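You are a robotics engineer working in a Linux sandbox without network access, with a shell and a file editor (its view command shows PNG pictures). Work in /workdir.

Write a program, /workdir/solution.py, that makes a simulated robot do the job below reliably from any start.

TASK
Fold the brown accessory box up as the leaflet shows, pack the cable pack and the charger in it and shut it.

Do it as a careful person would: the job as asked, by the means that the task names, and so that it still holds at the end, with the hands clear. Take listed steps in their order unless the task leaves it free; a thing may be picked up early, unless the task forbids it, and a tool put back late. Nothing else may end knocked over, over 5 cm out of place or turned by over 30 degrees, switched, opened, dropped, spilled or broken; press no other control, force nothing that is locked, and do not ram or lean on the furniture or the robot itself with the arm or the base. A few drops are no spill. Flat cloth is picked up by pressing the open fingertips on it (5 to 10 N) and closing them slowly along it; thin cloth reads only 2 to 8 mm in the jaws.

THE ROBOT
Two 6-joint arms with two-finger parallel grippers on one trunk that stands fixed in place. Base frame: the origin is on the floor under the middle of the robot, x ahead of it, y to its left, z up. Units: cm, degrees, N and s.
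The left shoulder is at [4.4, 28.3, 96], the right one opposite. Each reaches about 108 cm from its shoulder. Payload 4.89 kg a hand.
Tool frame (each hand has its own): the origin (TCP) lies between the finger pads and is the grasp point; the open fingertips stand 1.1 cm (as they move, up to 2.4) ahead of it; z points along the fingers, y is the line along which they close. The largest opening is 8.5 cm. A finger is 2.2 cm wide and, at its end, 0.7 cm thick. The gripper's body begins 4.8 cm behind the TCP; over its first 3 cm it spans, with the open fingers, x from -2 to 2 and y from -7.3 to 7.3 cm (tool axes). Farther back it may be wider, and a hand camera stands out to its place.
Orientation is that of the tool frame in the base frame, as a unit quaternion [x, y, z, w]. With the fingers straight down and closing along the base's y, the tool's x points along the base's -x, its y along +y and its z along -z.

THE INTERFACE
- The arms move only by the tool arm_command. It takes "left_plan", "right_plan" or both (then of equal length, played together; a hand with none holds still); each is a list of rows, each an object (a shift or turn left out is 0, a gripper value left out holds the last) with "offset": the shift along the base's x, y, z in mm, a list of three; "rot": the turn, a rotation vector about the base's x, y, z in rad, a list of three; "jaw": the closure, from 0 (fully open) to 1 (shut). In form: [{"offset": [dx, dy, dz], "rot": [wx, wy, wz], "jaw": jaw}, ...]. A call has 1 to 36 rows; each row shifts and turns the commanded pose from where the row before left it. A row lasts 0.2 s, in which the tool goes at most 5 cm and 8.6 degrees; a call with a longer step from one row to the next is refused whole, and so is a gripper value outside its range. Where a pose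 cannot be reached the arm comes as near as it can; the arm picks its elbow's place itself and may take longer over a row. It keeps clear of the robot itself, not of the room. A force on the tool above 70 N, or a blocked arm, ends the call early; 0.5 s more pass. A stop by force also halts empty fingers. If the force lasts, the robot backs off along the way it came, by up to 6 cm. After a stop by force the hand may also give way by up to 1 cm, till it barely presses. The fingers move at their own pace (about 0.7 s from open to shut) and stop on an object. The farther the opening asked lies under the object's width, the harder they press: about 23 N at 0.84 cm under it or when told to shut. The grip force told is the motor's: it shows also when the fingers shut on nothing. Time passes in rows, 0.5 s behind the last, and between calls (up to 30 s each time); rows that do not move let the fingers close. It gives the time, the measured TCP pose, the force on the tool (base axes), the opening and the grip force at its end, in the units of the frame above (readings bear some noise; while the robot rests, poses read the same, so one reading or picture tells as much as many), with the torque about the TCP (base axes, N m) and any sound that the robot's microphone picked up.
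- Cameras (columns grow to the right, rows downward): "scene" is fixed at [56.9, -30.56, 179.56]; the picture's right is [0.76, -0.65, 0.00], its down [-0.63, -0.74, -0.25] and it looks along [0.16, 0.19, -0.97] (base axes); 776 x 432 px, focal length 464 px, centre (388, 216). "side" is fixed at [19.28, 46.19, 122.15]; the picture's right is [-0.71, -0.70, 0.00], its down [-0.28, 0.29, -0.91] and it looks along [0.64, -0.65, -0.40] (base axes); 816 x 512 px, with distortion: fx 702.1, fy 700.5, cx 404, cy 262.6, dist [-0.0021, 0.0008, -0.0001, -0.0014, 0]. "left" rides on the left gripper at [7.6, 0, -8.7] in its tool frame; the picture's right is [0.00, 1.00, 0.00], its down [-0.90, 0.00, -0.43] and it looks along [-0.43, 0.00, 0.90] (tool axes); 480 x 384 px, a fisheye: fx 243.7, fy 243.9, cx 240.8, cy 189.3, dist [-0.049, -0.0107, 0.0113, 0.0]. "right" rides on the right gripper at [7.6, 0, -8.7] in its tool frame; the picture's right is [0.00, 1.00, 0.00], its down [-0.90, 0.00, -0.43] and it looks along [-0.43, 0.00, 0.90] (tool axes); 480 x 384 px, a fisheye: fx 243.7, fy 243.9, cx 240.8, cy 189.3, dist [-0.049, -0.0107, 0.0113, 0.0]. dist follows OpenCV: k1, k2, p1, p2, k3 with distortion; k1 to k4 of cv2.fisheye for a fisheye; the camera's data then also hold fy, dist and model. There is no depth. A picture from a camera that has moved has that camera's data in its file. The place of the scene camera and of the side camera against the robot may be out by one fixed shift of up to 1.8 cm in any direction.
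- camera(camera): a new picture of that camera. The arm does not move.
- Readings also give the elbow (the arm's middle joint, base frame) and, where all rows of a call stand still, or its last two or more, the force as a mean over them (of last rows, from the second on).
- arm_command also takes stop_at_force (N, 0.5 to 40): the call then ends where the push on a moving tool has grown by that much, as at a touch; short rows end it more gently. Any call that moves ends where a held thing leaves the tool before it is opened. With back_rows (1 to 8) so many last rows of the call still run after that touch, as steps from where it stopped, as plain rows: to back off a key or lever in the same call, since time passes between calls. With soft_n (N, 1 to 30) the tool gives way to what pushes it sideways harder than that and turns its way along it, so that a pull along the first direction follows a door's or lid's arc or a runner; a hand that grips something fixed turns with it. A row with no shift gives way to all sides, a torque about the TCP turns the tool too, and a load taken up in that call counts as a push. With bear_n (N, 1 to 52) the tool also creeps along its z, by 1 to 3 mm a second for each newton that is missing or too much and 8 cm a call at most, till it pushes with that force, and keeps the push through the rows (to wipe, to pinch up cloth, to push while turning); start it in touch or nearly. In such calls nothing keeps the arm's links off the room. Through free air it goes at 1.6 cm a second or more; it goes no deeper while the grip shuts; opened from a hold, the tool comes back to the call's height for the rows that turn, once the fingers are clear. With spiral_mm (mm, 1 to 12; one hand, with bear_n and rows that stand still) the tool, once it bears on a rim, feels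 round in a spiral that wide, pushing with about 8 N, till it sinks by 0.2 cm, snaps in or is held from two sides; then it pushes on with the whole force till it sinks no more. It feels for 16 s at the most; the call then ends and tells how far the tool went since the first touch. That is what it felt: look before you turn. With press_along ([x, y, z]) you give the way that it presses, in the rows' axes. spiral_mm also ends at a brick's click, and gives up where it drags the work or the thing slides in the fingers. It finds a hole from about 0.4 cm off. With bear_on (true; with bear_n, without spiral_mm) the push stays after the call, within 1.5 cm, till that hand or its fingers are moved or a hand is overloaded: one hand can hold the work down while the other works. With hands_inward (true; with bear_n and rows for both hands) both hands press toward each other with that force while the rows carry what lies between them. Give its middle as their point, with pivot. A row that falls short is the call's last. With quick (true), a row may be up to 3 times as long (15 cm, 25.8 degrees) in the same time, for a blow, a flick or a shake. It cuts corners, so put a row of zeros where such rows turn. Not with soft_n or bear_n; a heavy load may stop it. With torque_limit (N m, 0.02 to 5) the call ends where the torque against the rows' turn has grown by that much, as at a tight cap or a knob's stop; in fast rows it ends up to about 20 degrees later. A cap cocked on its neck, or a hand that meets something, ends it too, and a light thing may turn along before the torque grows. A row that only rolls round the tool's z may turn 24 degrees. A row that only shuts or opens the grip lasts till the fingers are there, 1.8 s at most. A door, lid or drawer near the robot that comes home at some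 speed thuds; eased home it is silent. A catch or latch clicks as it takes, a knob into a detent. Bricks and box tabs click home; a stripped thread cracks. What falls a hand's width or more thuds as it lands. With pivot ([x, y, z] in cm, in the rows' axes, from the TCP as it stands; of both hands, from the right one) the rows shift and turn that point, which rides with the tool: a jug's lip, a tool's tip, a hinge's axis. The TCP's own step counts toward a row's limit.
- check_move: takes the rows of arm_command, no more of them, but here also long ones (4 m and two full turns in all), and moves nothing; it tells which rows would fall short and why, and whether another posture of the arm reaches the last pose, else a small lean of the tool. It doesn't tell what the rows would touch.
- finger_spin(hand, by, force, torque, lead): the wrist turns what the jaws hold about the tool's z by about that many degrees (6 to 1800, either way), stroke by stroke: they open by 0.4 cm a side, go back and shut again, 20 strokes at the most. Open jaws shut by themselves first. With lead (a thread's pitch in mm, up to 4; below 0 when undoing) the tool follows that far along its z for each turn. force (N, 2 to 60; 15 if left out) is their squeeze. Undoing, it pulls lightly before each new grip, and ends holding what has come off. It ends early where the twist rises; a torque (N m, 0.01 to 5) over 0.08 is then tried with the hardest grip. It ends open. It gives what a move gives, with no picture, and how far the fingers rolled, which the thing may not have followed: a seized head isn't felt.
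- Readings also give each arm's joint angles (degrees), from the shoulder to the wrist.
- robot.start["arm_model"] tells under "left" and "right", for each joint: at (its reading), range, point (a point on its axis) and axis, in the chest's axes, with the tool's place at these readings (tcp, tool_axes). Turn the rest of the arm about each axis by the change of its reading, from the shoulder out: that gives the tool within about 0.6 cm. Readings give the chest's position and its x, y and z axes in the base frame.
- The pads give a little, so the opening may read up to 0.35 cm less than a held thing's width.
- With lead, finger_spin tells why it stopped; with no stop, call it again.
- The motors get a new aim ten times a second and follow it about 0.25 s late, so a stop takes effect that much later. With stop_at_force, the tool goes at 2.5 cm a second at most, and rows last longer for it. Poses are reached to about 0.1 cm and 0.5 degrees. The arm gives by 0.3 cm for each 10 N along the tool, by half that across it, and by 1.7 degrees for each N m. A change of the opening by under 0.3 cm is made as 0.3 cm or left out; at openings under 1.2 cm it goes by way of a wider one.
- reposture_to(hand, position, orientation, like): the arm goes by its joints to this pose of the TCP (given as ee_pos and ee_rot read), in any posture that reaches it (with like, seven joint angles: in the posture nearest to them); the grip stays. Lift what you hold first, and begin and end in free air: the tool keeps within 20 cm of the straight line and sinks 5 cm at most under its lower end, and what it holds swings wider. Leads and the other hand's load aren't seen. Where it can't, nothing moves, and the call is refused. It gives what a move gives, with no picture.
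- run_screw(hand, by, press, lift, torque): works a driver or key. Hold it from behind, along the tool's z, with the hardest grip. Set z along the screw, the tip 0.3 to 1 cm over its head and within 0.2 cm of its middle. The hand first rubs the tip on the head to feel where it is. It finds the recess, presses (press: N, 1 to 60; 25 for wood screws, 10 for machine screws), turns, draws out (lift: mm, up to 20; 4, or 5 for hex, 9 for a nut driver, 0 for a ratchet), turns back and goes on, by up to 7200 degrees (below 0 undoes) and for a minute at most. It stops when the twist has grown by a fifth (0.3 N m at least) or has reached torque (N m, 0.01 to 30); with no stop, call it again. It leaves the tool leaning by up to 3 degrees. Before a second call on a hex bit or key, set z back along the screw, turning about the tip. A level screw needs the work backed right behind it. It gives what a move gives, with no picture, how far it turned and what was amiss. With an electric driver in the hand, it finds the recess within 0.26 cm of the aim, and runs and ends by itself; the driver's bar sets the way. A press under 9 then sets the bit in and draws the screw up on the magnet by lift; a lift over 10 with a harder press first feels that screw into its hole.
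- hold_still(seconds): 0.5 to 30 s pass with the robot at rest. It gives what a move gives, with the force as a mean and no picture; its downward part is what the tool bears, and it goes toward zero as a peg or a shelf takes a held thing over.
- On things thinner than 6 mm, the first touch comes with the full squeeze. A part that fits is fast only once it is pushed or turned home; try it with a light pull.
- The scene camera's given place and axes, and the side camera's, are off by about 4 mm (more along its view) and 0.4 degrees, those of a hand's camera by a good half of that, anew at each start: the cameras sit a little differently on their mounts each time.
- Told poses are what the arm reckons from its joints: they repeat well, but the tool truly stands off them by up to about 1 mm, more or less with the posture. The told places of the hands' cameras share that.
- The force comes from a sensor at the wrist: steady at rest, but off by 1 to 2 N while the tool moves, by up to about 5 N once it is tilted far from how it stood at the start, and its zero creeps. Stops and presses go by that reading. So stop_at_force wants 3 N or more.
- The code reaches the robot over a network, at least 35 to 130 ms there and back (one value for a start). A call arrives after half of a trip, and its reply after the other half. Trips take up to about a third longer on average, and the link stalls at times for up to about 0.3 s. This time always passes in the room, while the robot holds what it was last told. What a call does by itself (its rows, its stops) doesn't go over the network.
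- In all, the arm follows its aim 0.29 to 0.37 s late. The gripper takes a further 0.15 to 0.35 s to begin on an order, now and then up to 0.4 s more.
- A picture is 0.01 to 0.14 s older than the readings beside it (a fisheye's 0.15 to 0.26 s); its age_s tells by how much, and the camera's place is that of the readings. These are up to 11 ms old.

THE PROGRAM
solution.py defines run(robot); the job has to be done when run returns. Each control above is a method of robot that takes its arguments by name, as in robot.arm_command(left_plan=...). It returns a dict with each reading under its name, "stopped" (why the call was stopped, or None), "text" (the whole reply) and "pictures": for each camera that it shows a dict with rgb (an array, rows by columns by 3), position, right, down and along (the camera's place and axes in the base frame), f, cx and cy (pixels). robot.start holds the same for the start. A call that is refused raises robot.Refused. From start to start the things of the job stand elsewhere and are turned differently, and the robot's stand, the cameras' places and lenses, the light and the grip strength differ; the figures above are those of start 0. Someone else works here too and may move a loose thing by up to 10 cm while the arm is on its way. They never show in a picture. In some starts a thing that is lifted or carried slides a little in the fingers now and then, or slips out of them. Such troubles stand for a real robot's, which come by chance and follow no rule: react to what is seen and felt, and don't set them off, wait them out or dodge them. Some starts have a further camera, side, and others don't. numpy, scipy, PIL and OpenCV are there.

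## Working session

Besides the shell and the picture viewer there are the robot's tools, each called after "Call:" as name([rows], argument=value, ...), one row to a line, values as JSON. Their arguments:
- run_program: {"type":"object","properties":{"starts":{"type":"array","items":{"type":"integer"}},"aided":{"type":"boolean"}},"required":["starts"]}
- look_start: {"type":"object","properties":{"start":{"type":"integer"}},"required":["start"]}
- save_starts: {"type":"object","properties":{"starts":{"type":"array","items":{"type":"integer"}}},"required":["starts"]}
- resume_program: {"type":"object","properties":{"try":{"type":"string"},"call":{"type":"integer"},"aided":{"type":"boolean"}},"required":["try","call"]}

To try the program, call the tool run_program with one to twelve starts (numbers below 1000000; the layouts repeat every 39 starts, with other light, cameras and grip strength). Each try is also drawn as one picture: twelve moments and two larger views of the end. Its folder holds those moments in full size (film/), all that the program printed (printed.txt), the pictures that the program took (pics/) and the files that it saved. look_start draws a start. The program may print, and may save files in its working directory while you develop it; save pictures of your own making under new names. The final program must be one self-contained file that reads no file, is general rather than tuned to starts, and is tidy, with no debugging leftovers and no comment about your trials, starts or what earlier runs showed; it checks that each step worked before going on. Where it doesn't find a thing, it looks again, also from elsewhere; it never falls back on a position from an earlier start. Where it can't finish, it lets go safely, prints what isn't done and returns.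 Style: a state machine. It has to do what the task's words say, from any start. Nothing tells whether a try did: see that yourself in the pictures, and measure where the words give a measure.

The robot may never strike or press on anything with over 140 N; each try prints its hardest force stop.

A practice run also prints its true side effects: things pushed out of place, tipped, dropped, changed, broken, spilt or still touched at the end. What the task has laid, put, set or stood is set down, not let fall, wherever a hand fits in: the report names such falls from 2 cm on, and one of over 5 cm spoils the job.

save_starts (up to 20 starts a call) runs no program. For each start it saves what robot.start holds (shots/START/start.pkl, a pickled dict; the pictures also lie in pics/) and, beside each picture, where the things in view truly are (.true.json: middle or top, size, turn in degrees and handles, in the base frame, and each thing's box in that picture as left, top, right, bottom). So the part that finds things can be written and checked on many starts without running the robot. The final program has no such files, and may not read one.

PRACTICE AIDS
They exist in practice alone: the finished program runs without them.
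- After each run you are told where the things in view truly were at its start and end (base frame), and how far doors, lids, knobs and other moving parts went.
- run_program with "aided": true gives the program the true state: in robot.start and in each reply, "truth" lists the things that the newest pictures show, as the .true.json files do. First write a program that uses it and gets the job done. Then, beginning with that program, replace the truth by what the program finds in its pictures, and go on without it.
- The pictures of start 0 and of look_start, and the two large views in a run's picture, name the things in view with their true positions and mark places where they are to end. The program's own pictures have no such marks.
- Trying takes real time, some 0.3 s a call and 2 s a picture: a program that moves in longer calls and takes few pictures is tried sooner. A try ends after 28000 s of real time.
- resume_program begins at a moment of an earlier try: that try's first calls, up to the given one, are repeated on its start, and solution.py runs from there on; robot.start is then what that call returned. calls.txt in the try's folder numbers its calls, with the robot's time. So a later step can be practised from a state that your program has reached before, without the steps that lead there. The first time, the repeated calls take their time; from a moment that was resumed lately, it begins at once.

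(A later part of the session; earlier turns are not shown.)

View /workdir/v/a.png

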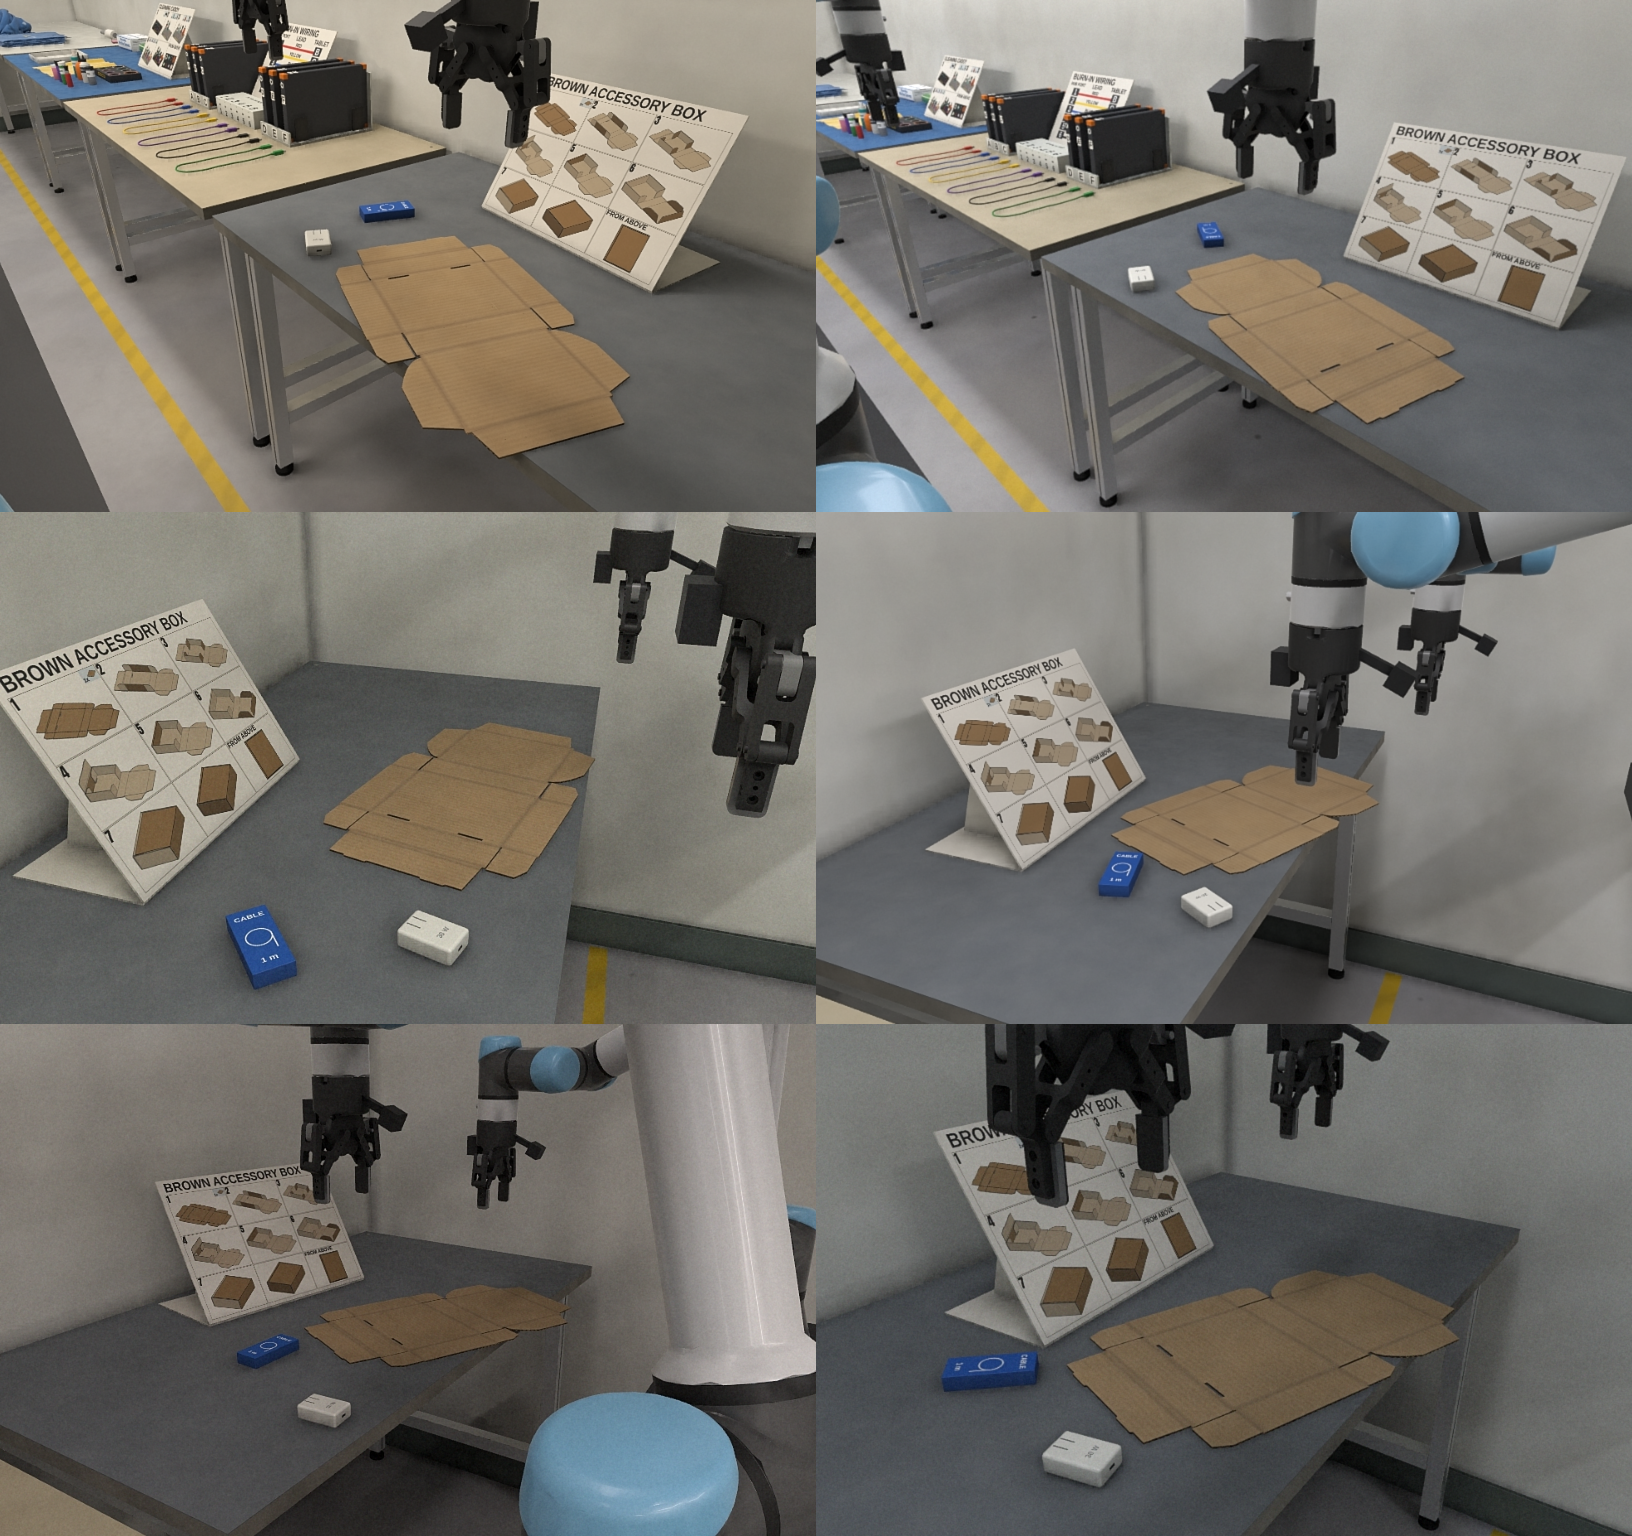

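View /workdir/v/b.png

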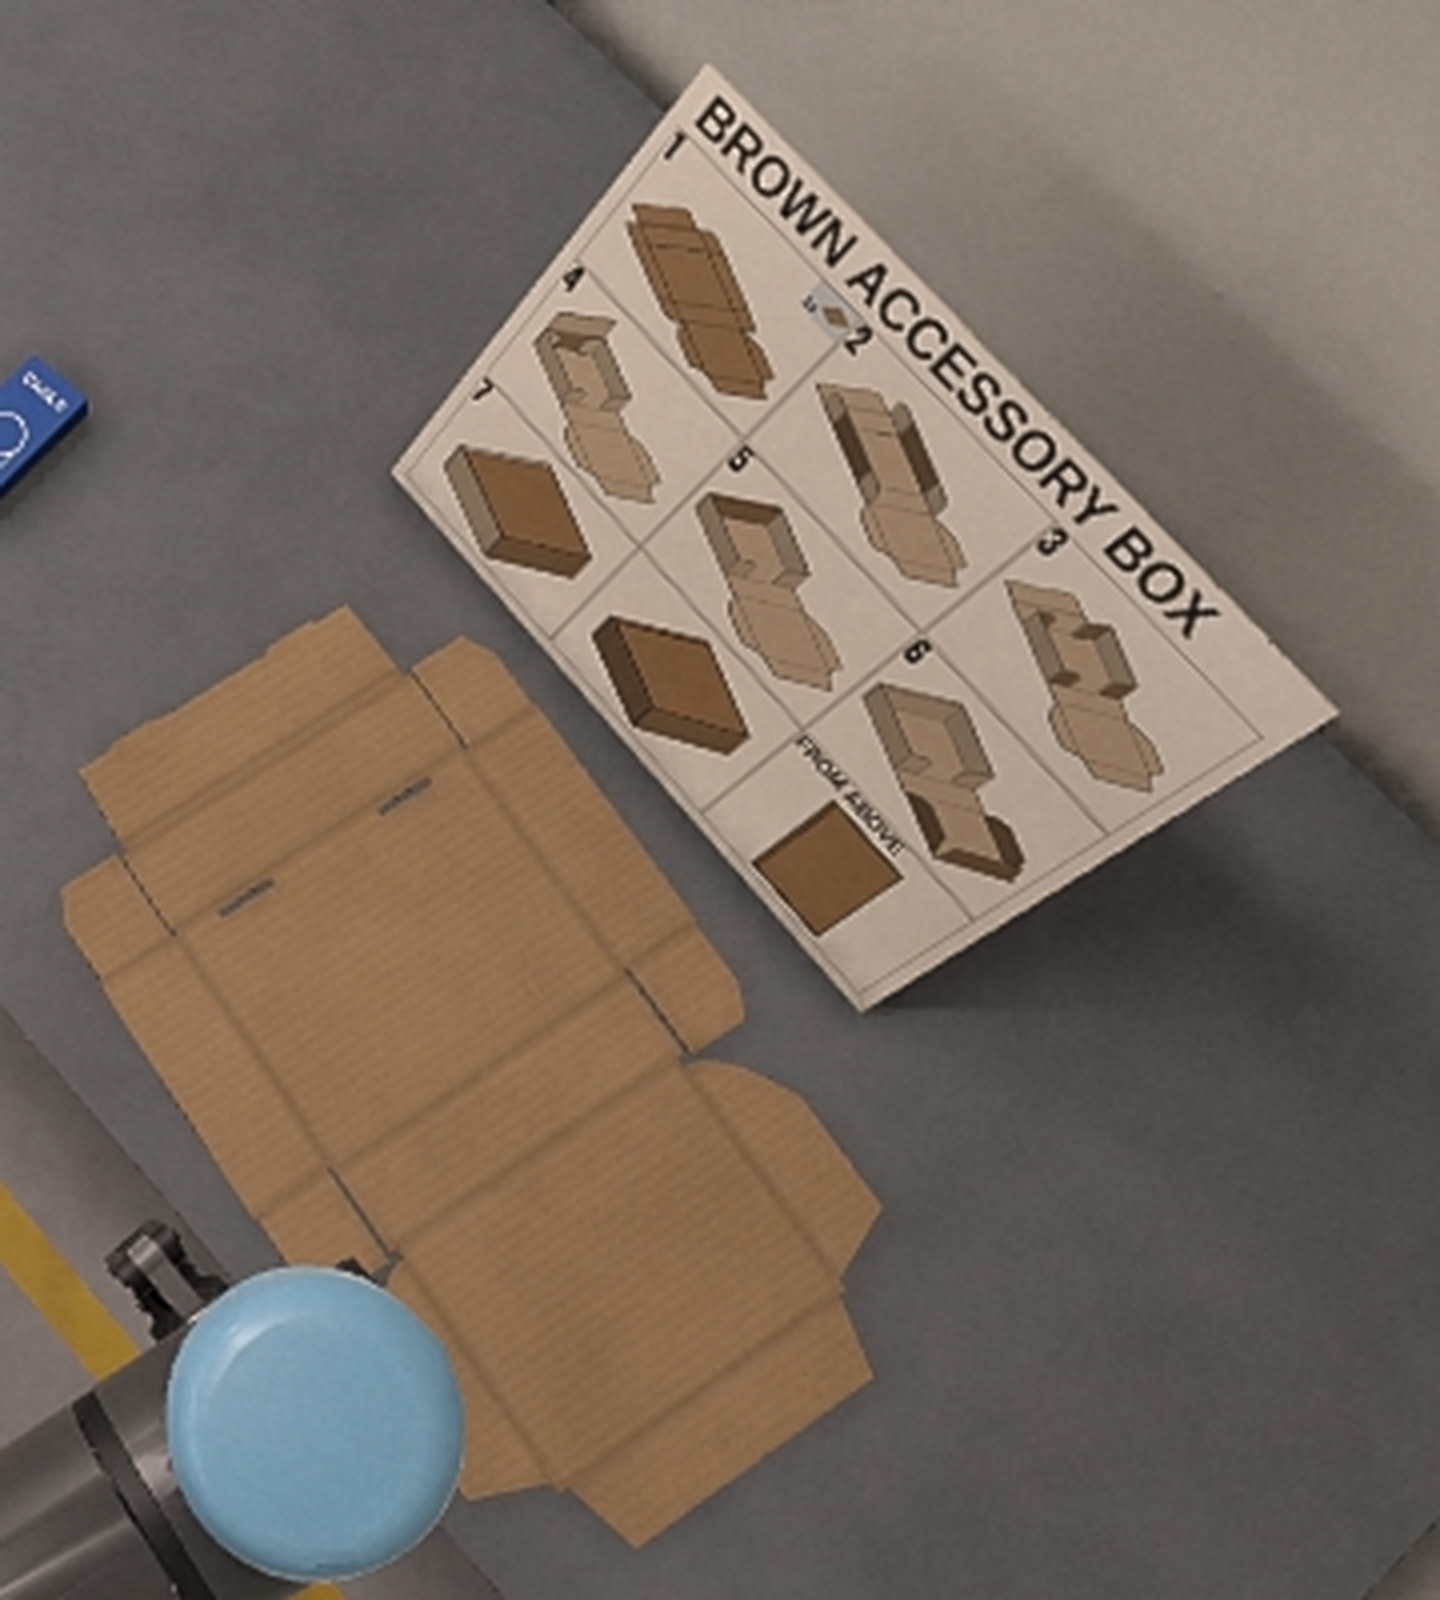

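```bash
cd /workdir; cat > geo.py <<'E'
import json,pickle,glob
import numpy as np, cv2
def truth(s):
    T={}
    for f in glob.glob(f'shots/{s}/pics/*.true.json'):
        for t in json.load(open(f))['things']: T[t['name'].replace('brown accessory box ','')]=t
    return T
Ts=[truth(s) for s in range(39)]
def pts(T):
    P={}
    for n,t in T.items():
        if 'pivot' in t:
            P[n+' pivot']=t['pivot'][:2];P[n+' centre']=t['centre'][:2]
            if 'handles' in t: P[n+' handle']=t['handles'][0][:2]
    P['c']=T['brown accessory box']['centre'][:2]
    P['inside']=T['inside']['top'][:2]
    return {k:np.array(v) for k,v in P.items()}
def R(a): return np.array([[np.cos(a),-np.sin(a)],[np.sin(a),np.cos(a)]])
poses=[(np.array(T['brown accessory box']['centre'][:2]),np.radians(T['brown accessory box']['yaw']-180)) for T in Ts]
Ps=[pts(T) for T in Ts]
for it in range(5):
    M={}
    for P,(c,a) in zip(Ps,poses):
        for k,p in P.items(): M.setdefault(k,[]).append(R(a).T@(p-c))
    M={k:np.mean(v,0) for k,v in M.items()}
    d=M['lid flap pivot']-M['front wall pivot']; e=np.arctan2(d[0],-d[1])
    M={k:R(-e)@(v-M['c']) for k,v in M.items()}
    poses=[]
    for P in Ps:
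        A=np.array([M[k] for k in P]);B=np.array(list(P.values()))
        a0,b0=A.mean(0),B.mean(0);H=(A-a0).T@(B-b0)
        a=np.arctan2(H[0,1]-H[1,0],H[0,0]+H[1,1]);poses.append((b0-R(a)@a0,a))
if __name__=='__main__':
    for k in sorted(M): print(k,M[k].round(2))
    pickle.dump(poses,open('poses.pkl','wb'))
E
python geo.py
cat > cam.py <<'E'
import numpy as np, cv2
def project(pic,P):
    P=np.asarray(P,float); d=P-np.asarray(pic['position'])
    x=d@np.asarray(pic['right']);y=d@np.asarray(pic['down']);z=d@np.asarray(pic['along'])
    fx=pic['f'];fy=pic.get('fy',fx);k=pic.get('dist')
    if pic.get('model')=='fisheye':
        r=np.hypot(x,y)+1e-9;t=np.arctan2(r,z);t2=t*t
        s=t*(1+t2*(k[0]+t2*(k[1]+t2*(k[2]+t2*k[3]))))/r
        a,b=x*s,y*s
    else:
        z=np.maximum(z,1e-3);a,b=x/z,y/z
        if k is not None:
            r2=a*a+b*b;g=1+r2*(k[0]+r2*(k[1]+r2*k[4]))
            a,b=a*g+2*k[2]*a*b+k[3]*(r2+2*a*a),b*g+k[2]*(r2+2*b*b)+2*k[3]*a*b
    return np.stack([pic['cx']+fx*a,pic['cy']+fy*b],-1)
def rect(pic,c,a,z=74.3,res=20,U=(-18,18),V=(-36,23)):
    u,v=np.meshgrid(np.arange(U[0],U[1],1/res),np.arange(V[1],V[0],-1/res))
    P=np.stack([c[0]+np.cos(a)*u-np.sin(a)*v,c[1]+np.sin(a)*u+np.cos(a)*v,u*0+z],-1)
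    q=(project(pic,P)-0.5).astype(np.float32)
    return cv2.remap(pic['rgb'],q[...,0],q[...,1],cv2.INTER_CUBIC)
E
python - <<'E'
import sys; sys.path.insert(0,'/workdir')
import pickle,numpy as np,cv2
from cam import *
from PIL import Image
poses=pickle.load(open('/workdir/poses.pkl','rb'))
ims=[]
for s in range(39):
    d=pickle.load(open(f'/workdir/shots/{s}/start.pkl','rb'))
    ims.append(rect(d['pictures']['scene'],*poses[s],res=4,U=(-25,35),V=(-45,45)))
ims.append(ims[0]*0)
Image.fromarray(np.vstack([np.hstack(ims[i*8:i*8+8]) for i in range(5)])).save('/workdir/v/a.png')
E
```

```text
back wall centre [-1.000e-02 -1.083e+01]
back wall pivot [-0.01 -8.16]
c [0. 0.]
front wall centre [-1.000e-02  1.084e+01]
front wall pivot [-0.01  8.15]
inner wall centre [-0.   16.75]
inner wall handle [ 0.   18.56]
inner wall pivot [ 0.   14.13]
inside [-0.01 -0.17]
left back ear centre [ 12.79 -10.75]
left back ear handle [ 11.74 -13.03]
left back ear pivot [12.86 -7.83]
left front ear centre [12.81 10.73]
left front ear handle [11.75 13.01]
left front ear pivot [12.86  7.8 ]
left lid wing centre [ 11.73 -21.47]
left lid wing handle [ 13.39 -22.72]
left lid wing pivot [  9.68 -21.14]
left side centre [ 1.281e+01 -1.000e-02]
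left side pivot [ 1.014e+01 -1.000e-02]
lid centre [-1.000e-02 -2.113e+01]
lid flap centre [-1.000e-02 -3.098e+01]
lid flap handle [-1.000e-02 -3.246e+01]
lid flap pivot [-1.000e-02 -2.876e+01]
lid pivot [-1.000e-02 -1.345e+01]
right back ear centre [-12.8  -10.76]
right back ear handle [-12.38 -13.02]
right back ear pivot [-12.88  -7.81]
right front ear centre [-12.81  10.76]
right front ear handle [-12.39  13.02]
right front ear pivot [-12.89   7.81]
right lid wing centre [-11.76 -21.46]
right lid wing handle [-13.41 -22.71]
right lid wing pivot [ -9.71 -21.14]
right side centre [-1.283e+01 -1.000e-02]
right side pivot [-10.16   0.  ]
wall top centre [-0.   13.81]
wall top pivot [-1.000e-02  1.347e+01]
```

View /workdir/v/a.png

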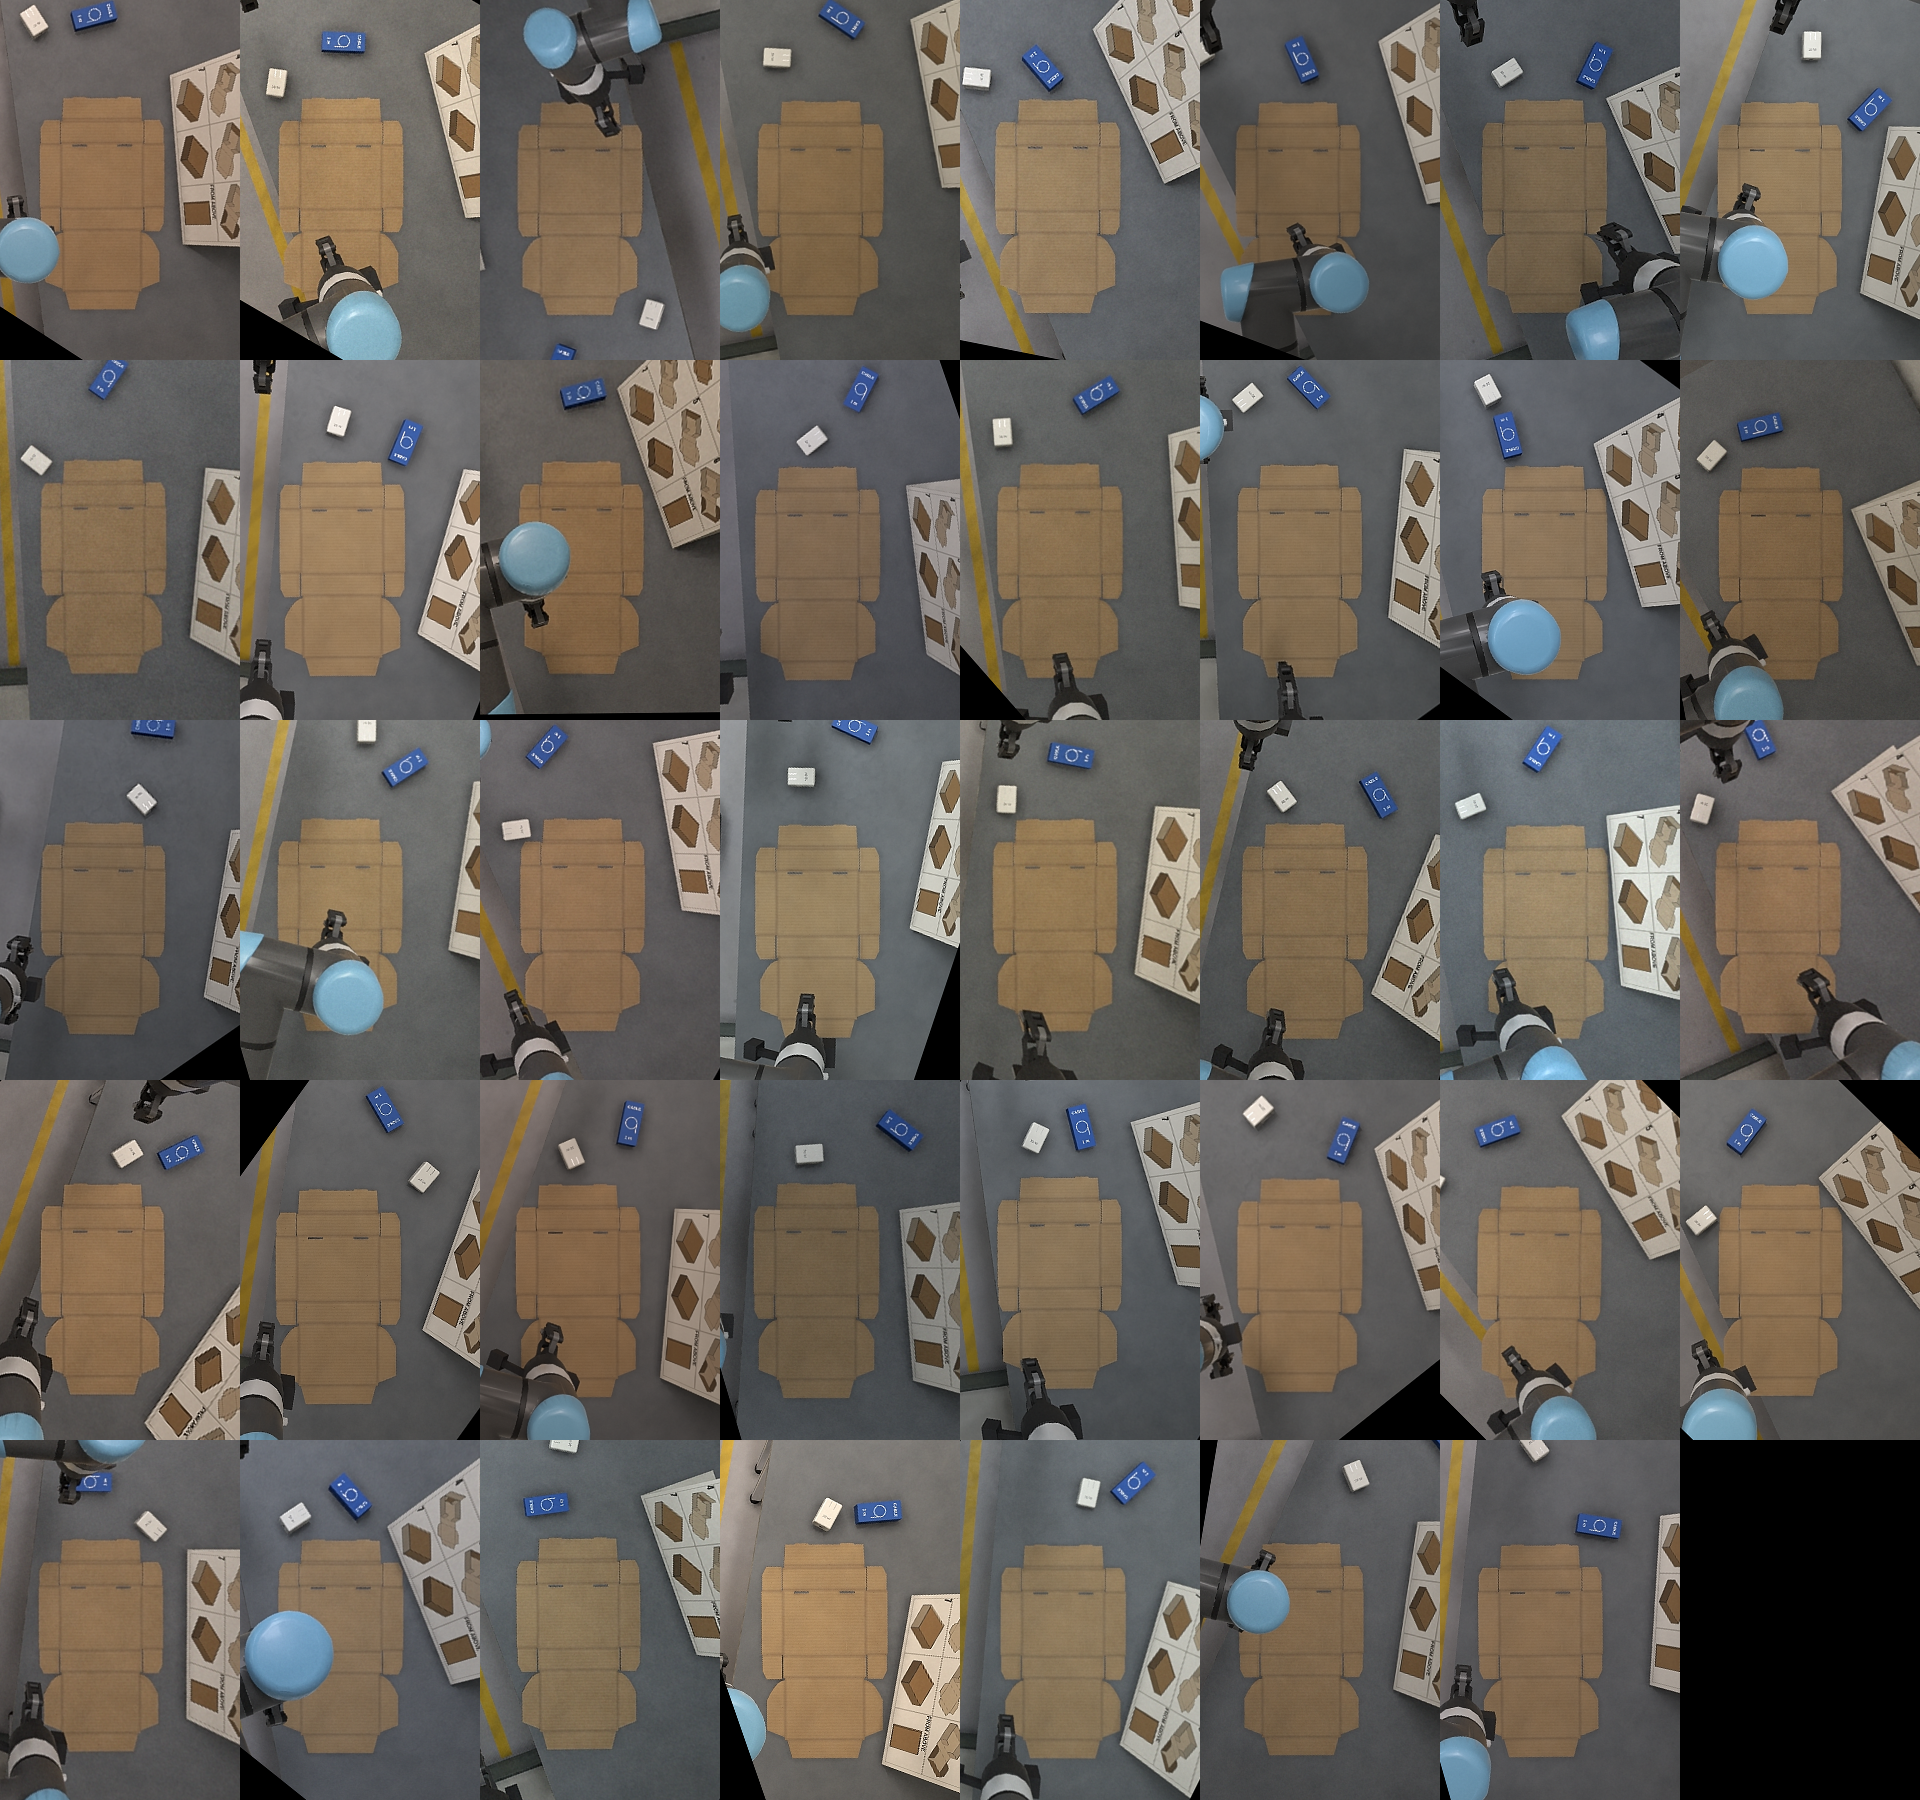

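```bash
cd /workdir; python - <<'E'
import sys; sys.path.insert(0,'/workdir')
import pickle,numpy as np,cv2
from cam import *
from PIL import Image
poses=pickle.load(open('/workdir/poses.pkl','rb'))
ims=[]
for s in [3,4,8,9,11,13,14,15,16,18,20,21,22,23,25,26,27,29,30,31,34,35,36,38]:
    d=pickle.load(open(f'/workdir/shots/{s}/start.pkl','rb'))
    ims.append(rect(d['pictures']['scene'],*poses[s],res=20,U=(-19,19),V=(-37,23)).astype(np.float32))
def feat(im):
    f=(im[...,0]-im[...,2])/(im.sum(-1)+10); f=cv2.GaussianBlur(f,(0,0),2); m=np.median(f[400:600,300:460]); b=np.median(f[:40])
    return np.clip((f-b)/(m-b),0.2,0.8)
ref=feat(ims[2]); 
out=[];Ws=[]
for im in ims:
    f=feat(im)
    (dx,dy),_=cv2.phaseCorrelate(ref,f)
    W=np.float32([[1,0,0],[0,1,0]])
    _,W=cv2.findTransformECC(cv2.GaussianBlur(ref,(0,0),10),cv2.GaussianBlur(f,(0,0),10),W,cv2.MOTION_TRANSLATION,(3,50,1e-5))
    _,W=cv2.findTransformECC(ref,f,W,cv2.MOTION_AFFINE,(3,50,1e-5))
    Ws.append(np.vstack([W,[0,0,1]]))
Wm=np.mean(Ws,0);print(Wm)
for im,W in zip(ims,Ws):
    o=cv2.warpAffine(im,(W@np.linalg.inv(Wm))[:2],im.shape[1::-1],flags=cv2.INTER_CUBIC|cv2.WARP_INVERSE_MAP)
    out.append(o/np.median(o[400:600,300:460],(0,1))*[200,160,110])
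m=np.median(out,0); np.save('blank_med.npy',m)
m=cv2.resize(np.clip(m,0,255).astype(np.uint8),None,fx=1.5,fy=1.5)
for u in range(-18,19,1):
    x=int((u+19)*30); cv2.line(m,(x,0),(x,10),(255,255,0),1)
    if u%2==0: cv2.putText(m,str(u),(x-8,25),0,0.4,(255,255,0))
    for v in range(-36,23): m[int((23-v)*30),x]=(0,255,255)
for v in range(-36,23):
    y=int((23-v)*30); cv2.line(m,(0,y),(10,y),(255,255,0),1); cv2.putText(m,str(v),(12,y+4),0,0.4,(255,255,0))
Image.fromarray(m).save('v/a.png')
E
```

```text
[[ 9.95436291e-01 -4.26681622e-03 -1.07754161e+01]
 [ 6.68744102e-03  9.96115334e-01  1.42189141e+01]
 [ 0.00000000e+00  0.00000000e+00  1.00000000e+00]]
```

View /workdir/v/a.png

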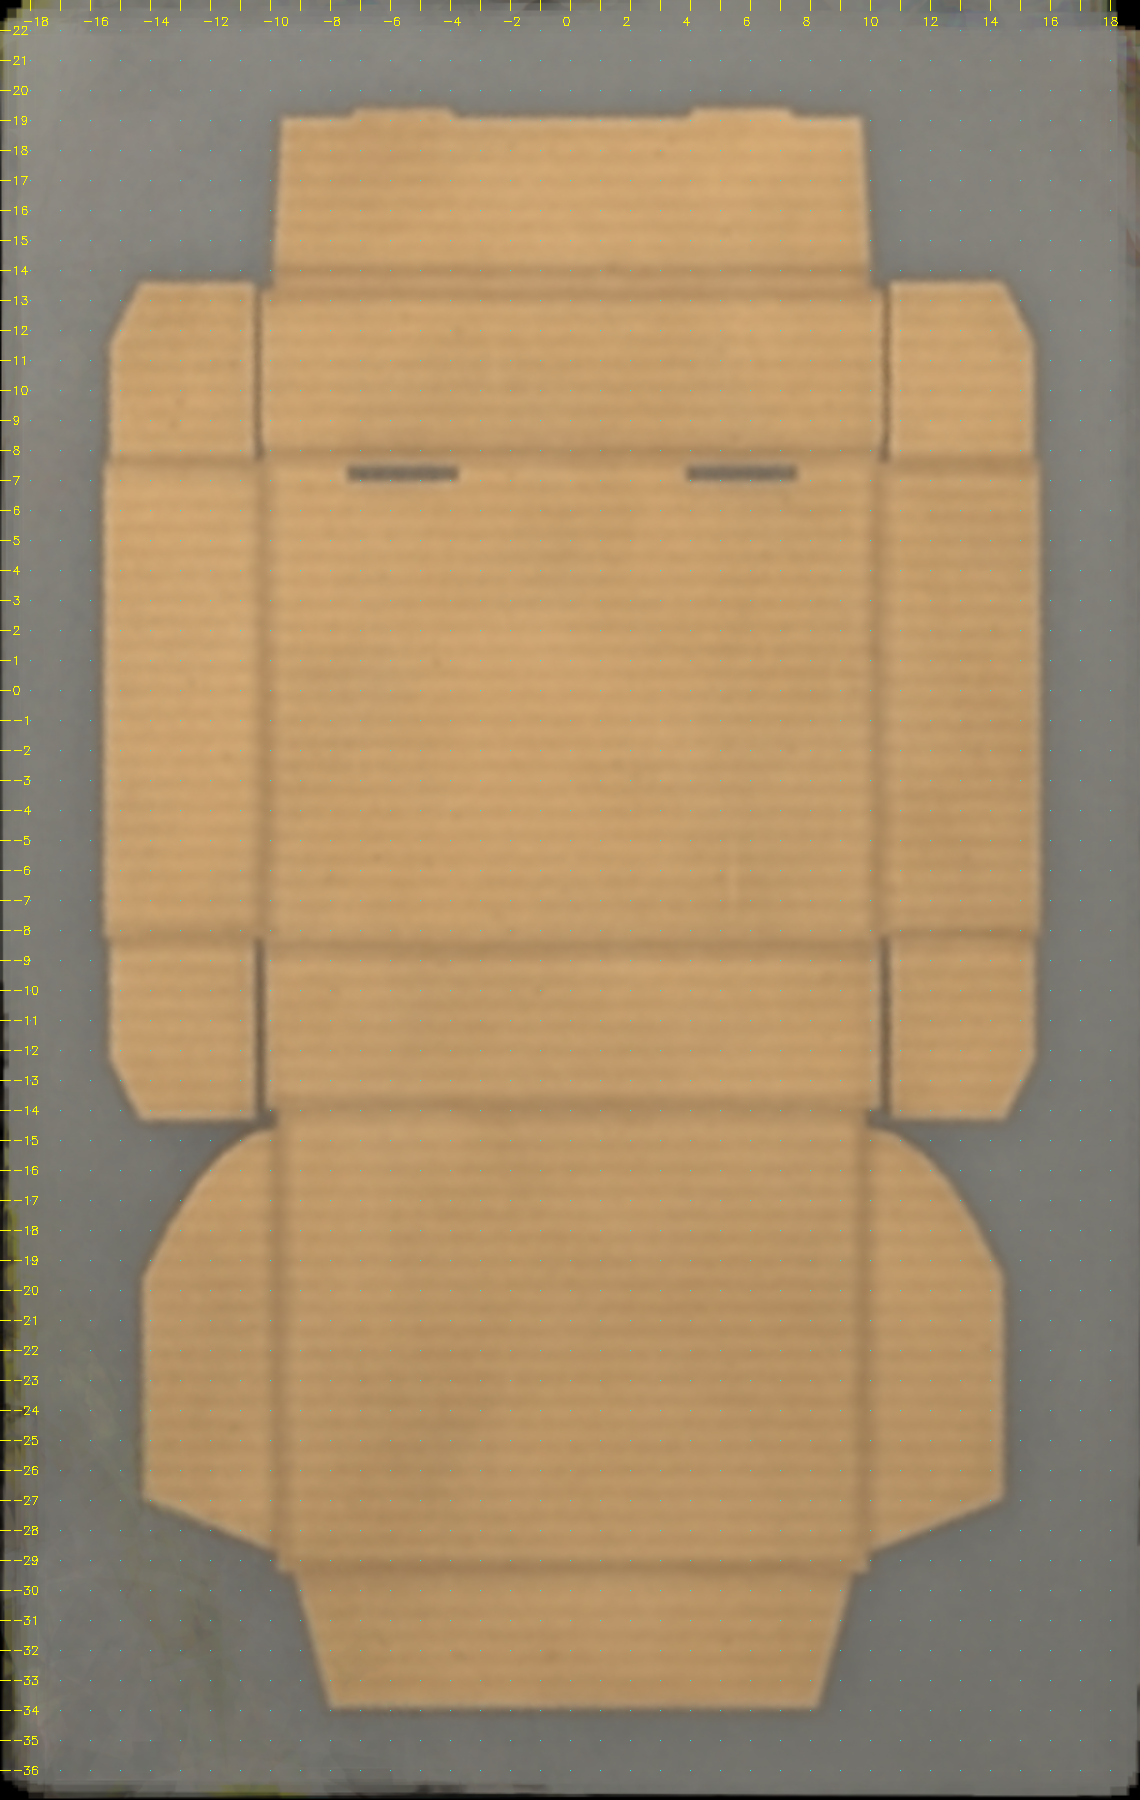

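```bash
cd /workdir; cat > lib0.py <<'E'
import numpy as np, pickle, time
from scipy.spatial.transform import Rotation as Rot, Slerp
DOWN=Rot.from_quat([0,1,0,0])
def rz(a): return Rot.from_euler('z',a,degrees=True)
def rx(a): return Rot.from_euler('x',a,degrees=True)
def ry(a): return Rot.from_euler('y',a,degrees=True)
class B:
    def __init__(s,robot):
        s.r=robot; s.last=robot.start; s.sync()
    def sync(s):
        s.p={h:np.array(s.last[h+'_ee_pos'],float) for h in('left','right')}
        s.R={h:Rot.from_quat(s.last[h+'_ee_rot']) for h in('left','right')}
    def go(s,h,p=None,R=None,jaw=None,step=4.5,astep=8,hold=0,**kw):
        p=s.p[h] if p is None else np.array(p,float); R=s.R[h] if R is None else R
        d=p-s.p[h]; w=(R*s.R[h].inv()).as_rotvec()
        n=int(max(1,np.ceil(np.linalg.norm(d)/step),np.ceil(np.degrees(np.linalg.norm(w))/astep)))
        row={'offset':(d*10/n).tolist(),'rot':(w/n).tolist()}
        if jaw is not None: row['jaw']=jaw
        rows=[row]*n+[{'offset':[0,0,0]}]*hold
        for i in range(0,len(rows),36):
            s.last=s.r.arm_command(**{h+'_plan':rows[i:i+36]},**kw)
            if s.last['stopped']: break
        s.p[h]=p;s.R[h]=R
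        if s.last['stopped']:
            print('STOP',s.last['stopped']); s.p[h]=np.array(s.last[h+'_ee_pos'],float)
        return s.last
    def show(s,h,tag=''):
        l=s.last; print(tag,h,'t',l['time_s'],'cmd',s.p[h].round(2),'pos',l[h+'_ee_pos'],'F',l[h+'_ft_force'],'w',l[h+'_grip_width'],list(l.get('pictures',{})))
def T(rep):
    t=rep['truth']
    if isinstance(t,dict): t=t['things']
    return {x['name'].replace('brown accessory box ','').replace('brown accessory ',''):x for x in t}
def angles(rep):
    t=T(rep); b=t.get('box',{})
    return str((b.get('centre'),b.get('yaw'),b.get('tilt')))+' '+' '.join(''.join(w[0] for w in k.split())+'=%g'%v['now'] for k,v in sorted(t.items()) if 'now' in v)
E
cat lib0.py > solution.py; cat >> solution.py <<'E'
def run(robot):
    b=B(robot); print(robot.start['truth']); print([x for x in dir(robot) if x[0]!='_'])
    t=time.time()
    r=b.go('right',[60,-20,100],DOWN,jaw=1); print(r['text']); print(list(r), list(r['pictures']),time.time()-t)
    print(angles(r))
    b.go('right',[60,-20,100],rz(179)*DOWN); b.show('right');print(b.last['text'])
    b.go('right',[92,-14,92],ry(-70)*rz(179)*DOWN,jaw=0); b.show('right');print(b.last['text'])
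    t=time.time();r=robot.camera(camera='right'); print(r['text'],list(r),time.time()-t)
    b.go('right',[72,-3,82],rz(179)*DOWN,jaw=1); b.show('right')
    b.go('right',[72,-3,75],stop_at_force=4); b.show('right');print(b.last['text'])
    b.go('right',hold=2); b.show('right')
    for i in range(4):
        b.go('right',b.p['right']+[0,0,-.2],hold=2); b.show('right')
    b.go('right',hold=2); b.show('right')
    b.go('left',b.p['left']+[0,0,1],hold=2); b.show('right')
    b.go('right',b.p['right']+[0,0,.4],hold=2); b.show('right')
    for i in range(4):
        b.go('right',b.p['right']+[-.5,0,0],hold=0); b.show('right'); print(angles(b.last))
    r=robot.camera(camera='side');print(angles(r))
    b.go('right',b.p['right']+[0,0,5],hold=2); b.show('right')
E
```

```text
(no output)
```

Call:
run_program(starts=[32], aided=true)

```text
start 32: the program ran to its end; ended at 31 s after 20 calls; force stops 0; side effects: none; picture: runs/003_start32/film.png
truly, at the start (base frame, cm): brown accessory box middle [72.2, -2.2, 74.1], turned -173.0 degrees; cable pack middle [65.1, 30.9, 75.0], turned 96.0 degrees; brown accessory box inside top [72.2, -2.3, 74.3], turned -173.0 degrees; charger middle [81.3, 21.9, 75.1], turned -127.0 degrees; brown accessory box right back ear middle [60.8, -14.4, 74.1], turned to 0.0 degrees (shut 90.0, open 0.0); brown accessory box right lid wing middle [63.2, -24.9, 74.1], turned to 0.0 degrees (shut 90.0, open 0.0); brown accessory box right side middle [59.5, -3.7, 74.1], turned to 0.0 degrees (shut 90.0, open 0.0); brown accessory box back wall middle [73.5, -12.9, 74.1], turned to -0.0 degrees (shut 90.0, open 0.0); brown accessory box lid middle [74.8, -23.1, 74.1], turned to 0.0 degrees (shut 90.0, open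 0.0); brown accessory box right front ear middle [58.2, 6.9, 74.1], turned to -0.0 degrees (shut 90.0, open 0.0); brown accessory box inner wall middle [70.1, 14.5, 74.1], turned to -0.0 degrees (shut 90.0, open 0.0); brown accessory box lid flap middle [76.0, -32.9, 74.1], turned to 0.0 degrees (shut 90.0, open 0.0); brown accessory box wall top middle [70.5, 11.6, 74.1], turned to -0.0 degrees (shut 90.0, open 0.0); brown accessory box front wall middle [70.8, 8.6, 74.1], turned to -0.0 degrees (shut 90.0, open 0.0); brown accessory box left back ear middle [86.2, -11.3, 74.1], turned to 0.0 degrees (shut 90.0, open 0.0); brown accessory box left lid wing middle [86.5, -22.0, 74.1], turned to 0.0 degrees (shut 90.0, open 0.0)
truly, at the end (base frame, cm): brown accessory box middle [72.2, -2.2, 74.2], turned -173.0 degrees; cable pack middle [65.1, 30.9, 75.0], turned 96.0 degrees; brown accessory box inside top [72.2, -2.3, 74.3], turned -173.0 degrees; charger middle [81.3, 21.9, 75.1], turned -127.0 degrees; brown accessory box back wall middle [73.5, -12.9, 74.2], turned to 0.0 degrees (shut 90.0, open 0.0); brown accessory box right side middle [59.5, -3.7, 74.2], turned to 0.0 degrees (shut 90.0, open 0.0); brown accessory box front wall middle [70.8, 8.6, 74.2], turned to 0.0 degrees (shut 90.0, open 0.0); brown accessory box wall top middle [70.5, 11.6, 74.2], turned to -0.0 degrees (shut 90.0, open 0.0); brown accessory box right back ear middle [60.8, -14.4, 74.2], turned to 0.0 degrees (shut 90.0, open 0.0); brown accessory box left side middle [84.9, -0.6, 74.2], turned to 0.0 degrees (shut 90.0, open 0.0); brown accessory box right front ear middle [58.2, 7.0, 74.2], turned to 0.0 degrees (shut 90.0, open 0.0); brown accessory box inner wall middle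 [70.1, 14.5, 74.2], turned to -0.0 degrees (shut 90.0, open 0.0); brown accessory box left back ear middle [86.2, -11.3, 74.2], turned to 0.0 degrees (shut 90.0, open 0.0); brown accessory box left front ear middle [83.6, 10.1, 74.2], turned to 0.0 degrees (shut 90.0, open 0.0); brown accessory box lid middle [74.8, -23.1, 74.2], turned to -0.0 degrees (shut 90.0, open 0.0); brown accessory box right lid wing middle [63.2, -24.9, 74.2], turned to 0.0 degrees (shut 90.0, open 0.0)
truly, parts that move: brown accessory box right back ear turns from 90 (shut) to 0 (open) degrees: 0 at the start, 0 to 0 on the way, 0 at the end; brown accessory box right lid wing turns from 90 (shut) to 0 (open) degrees: 0 at the start, 0 to 0 on the way, 0 at the end; brown accessory box right side turns from 90 (shut) to 0 (open) degrees: 0 at the start, 0 to 0 on the way, 0 at the end; brown accessory box back wall turns from 90 (shut) to 0 (open) degrees: -0 at the start, -0 to -0 on the way, 0 at the end; brown accessory box lid turns from 90 (shut) to 0 (open) degrees: 0 at the start, 0 to 0 on the way, -0 at the end; brown accessory box right front ear turns from 90 (shut) to 0 (open) degrees: -0 at the start, -0 to -0 on the way, 0 at the end; brown accessory box inner wall turns from 90 (shut) to 0 (open) degrees: -0 at the start, -0 to -0 on the way, -0 at the end; brown accessory box lid flap turns from 90 (shut) to 0 (open) degrees: 0 at the start, 0 to 0 on the way, 0 at the end
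ft_wrist_torque: [0.02, -0.07, -0.02]
left_grip_width: 8.51
left_finger_force: 0.0
left_joint angles: [-2.1, 1.1, 0.0, 105.5, 106.6, 90.0, -2.1]
left_elbow: [6.82, 41.31, 138.51]
right_ee_pos: [72.05, -2.97, 76.71]
right_ee_rot: [1.0, -0.011, 0.001, 0.001]
right_ft_force: [0.8, -0.1, 0.6]
right_wrist_torque: [0.03, 0.06, 0.03]
right_grip_width: 0.0
right_finger_force: 21.2
right_joint angles: [20.5, 50.9, 0.0, 73.0, 124.1, 90.1, -158.3]
right_elbow: [36.68, -29.78, 122.78]
right joints allow a turn about the tool's z of: [330.0, -10.0]
chest position: [-0.02, 0.01, 96.02]
chest axes: [[1.0, 0.0, 0.0], [0.0, 1.0, 0.0], [0.0, 0.0, 1.0]]
stopped in row 2 (right hand): the force on the tool changed by as much as was asked; the commanded pose now lies on the row's line, as far along as the tool got
 right t 16.3 cmd [72.05 -2.97 76.71] pos [72.05, -2.97, 76.71] F [0.3, -0.2, 0.1] w 0.0 []
 right t 17.7 cmd [72.05 -2.97 76.51] pos [72.05, -2.97, 76.7] F [-0.8, -0.8, 4.0] w 0.0 []
 right t 19.0 cmd [72.05 -2.97 76.31] pos [72.05, -2.97, 76.69] F [-1.9, -1.1, 7.8] w 0.0 []
 right t 20.3 cmd [72.05 -2.97 76.11] pos [72.05, -2.97, 76.69] F [-3.1, -1.9, 11.9] w 0.0 []
 right t 21.6 cmd [72.05 -2.97 75.91] pos [72.05, -2.97, 76.68] F [-4.5, -2.5, 16.0] w 0.0 []
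 right t 23.0 cmd [72.05 -2.97 75.91] pos [72.05, -2.97, 76.68] F [-4.5, -2.5, 15.6] w 0.0 []
 right t 24.4 cmd [72.05 -2.97 75.91] pos [72.05, -2.97, 76.68] F [-4.3, -2.1, 16.1] w 0.0 []
 right t 25.7 cmd [72.05 -2.97 76.31] pos [72.05, -2.97, 76.69] F [-2.0, -1.3, 8.4] w 0.0 []
 right t 26.6 cmd [71.55 -2.97 76.31] pos [71.8, -2.97, 76.69] F [4.5, 0.2, 6.4] w 0.0 []
([72.2, -2.2, 74.1], -173.0, 0) bw=0 fw=0 iw=-0 lbe=0 lfe=0 ls=0 l=-0 rbe=0 rfe=0 rlw=0 rs=0 wt=-0
 right t 27.5 cmd [71.05 -2.97 76.31] pos [71.32, -2.99, 76.7] F [4.5, 0.8, 7.2] w 0.0 []
([72.2, -2.2, 74.1], -173.0, 0) bw=0 fw=0 iw=-0 lbe=0 lfe=0 ls=0 l=-0 rbe=0 rfe=0 rlw=0 rs=0 wt=-0
 right t 28.4 cmd [70.55 -2.97 76.31] pos [70.77, -3.01, 76.69] F [3.6, -0.5, 6.2] w 0.0 []
([72.2, -2.2, 74.1], -173.0, 0) bw=0 fw=0 iw=-0 lbe=0 lfe=0 ls=0 l=-0 rbe=0 rfe=0 rlw=0 rs=0 wt=-0
 right t 29.4 cmd [70.05 -2.97 76.31] pos [70.32, -3.0, 76.7] F [4.6, 0.3, 6.3] w 0.0 []
([72.2, -2.2, 74.1], -173.0, 0) bw=0 fw=0 iw=-0 lbe=0 lfe=0 ls=0 l=-0 rbe=0 rfe=0 rlw=0 rs=0 wt=-0
([72.2, -2.2, 74.1], -173.0, 0) bw=0 fw=0 iw=-0 lbe=0 lfe=0 ls=0 l=-0 rbe=0 rfe=0 rlw=0 rs=0 wt=-0
 right t 31.0 cmd [70.05 -2.97 81.31] pos [70.11, -2.97, 81.29] F [0.1, -0.4, -0.9] w 0.0 []
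```

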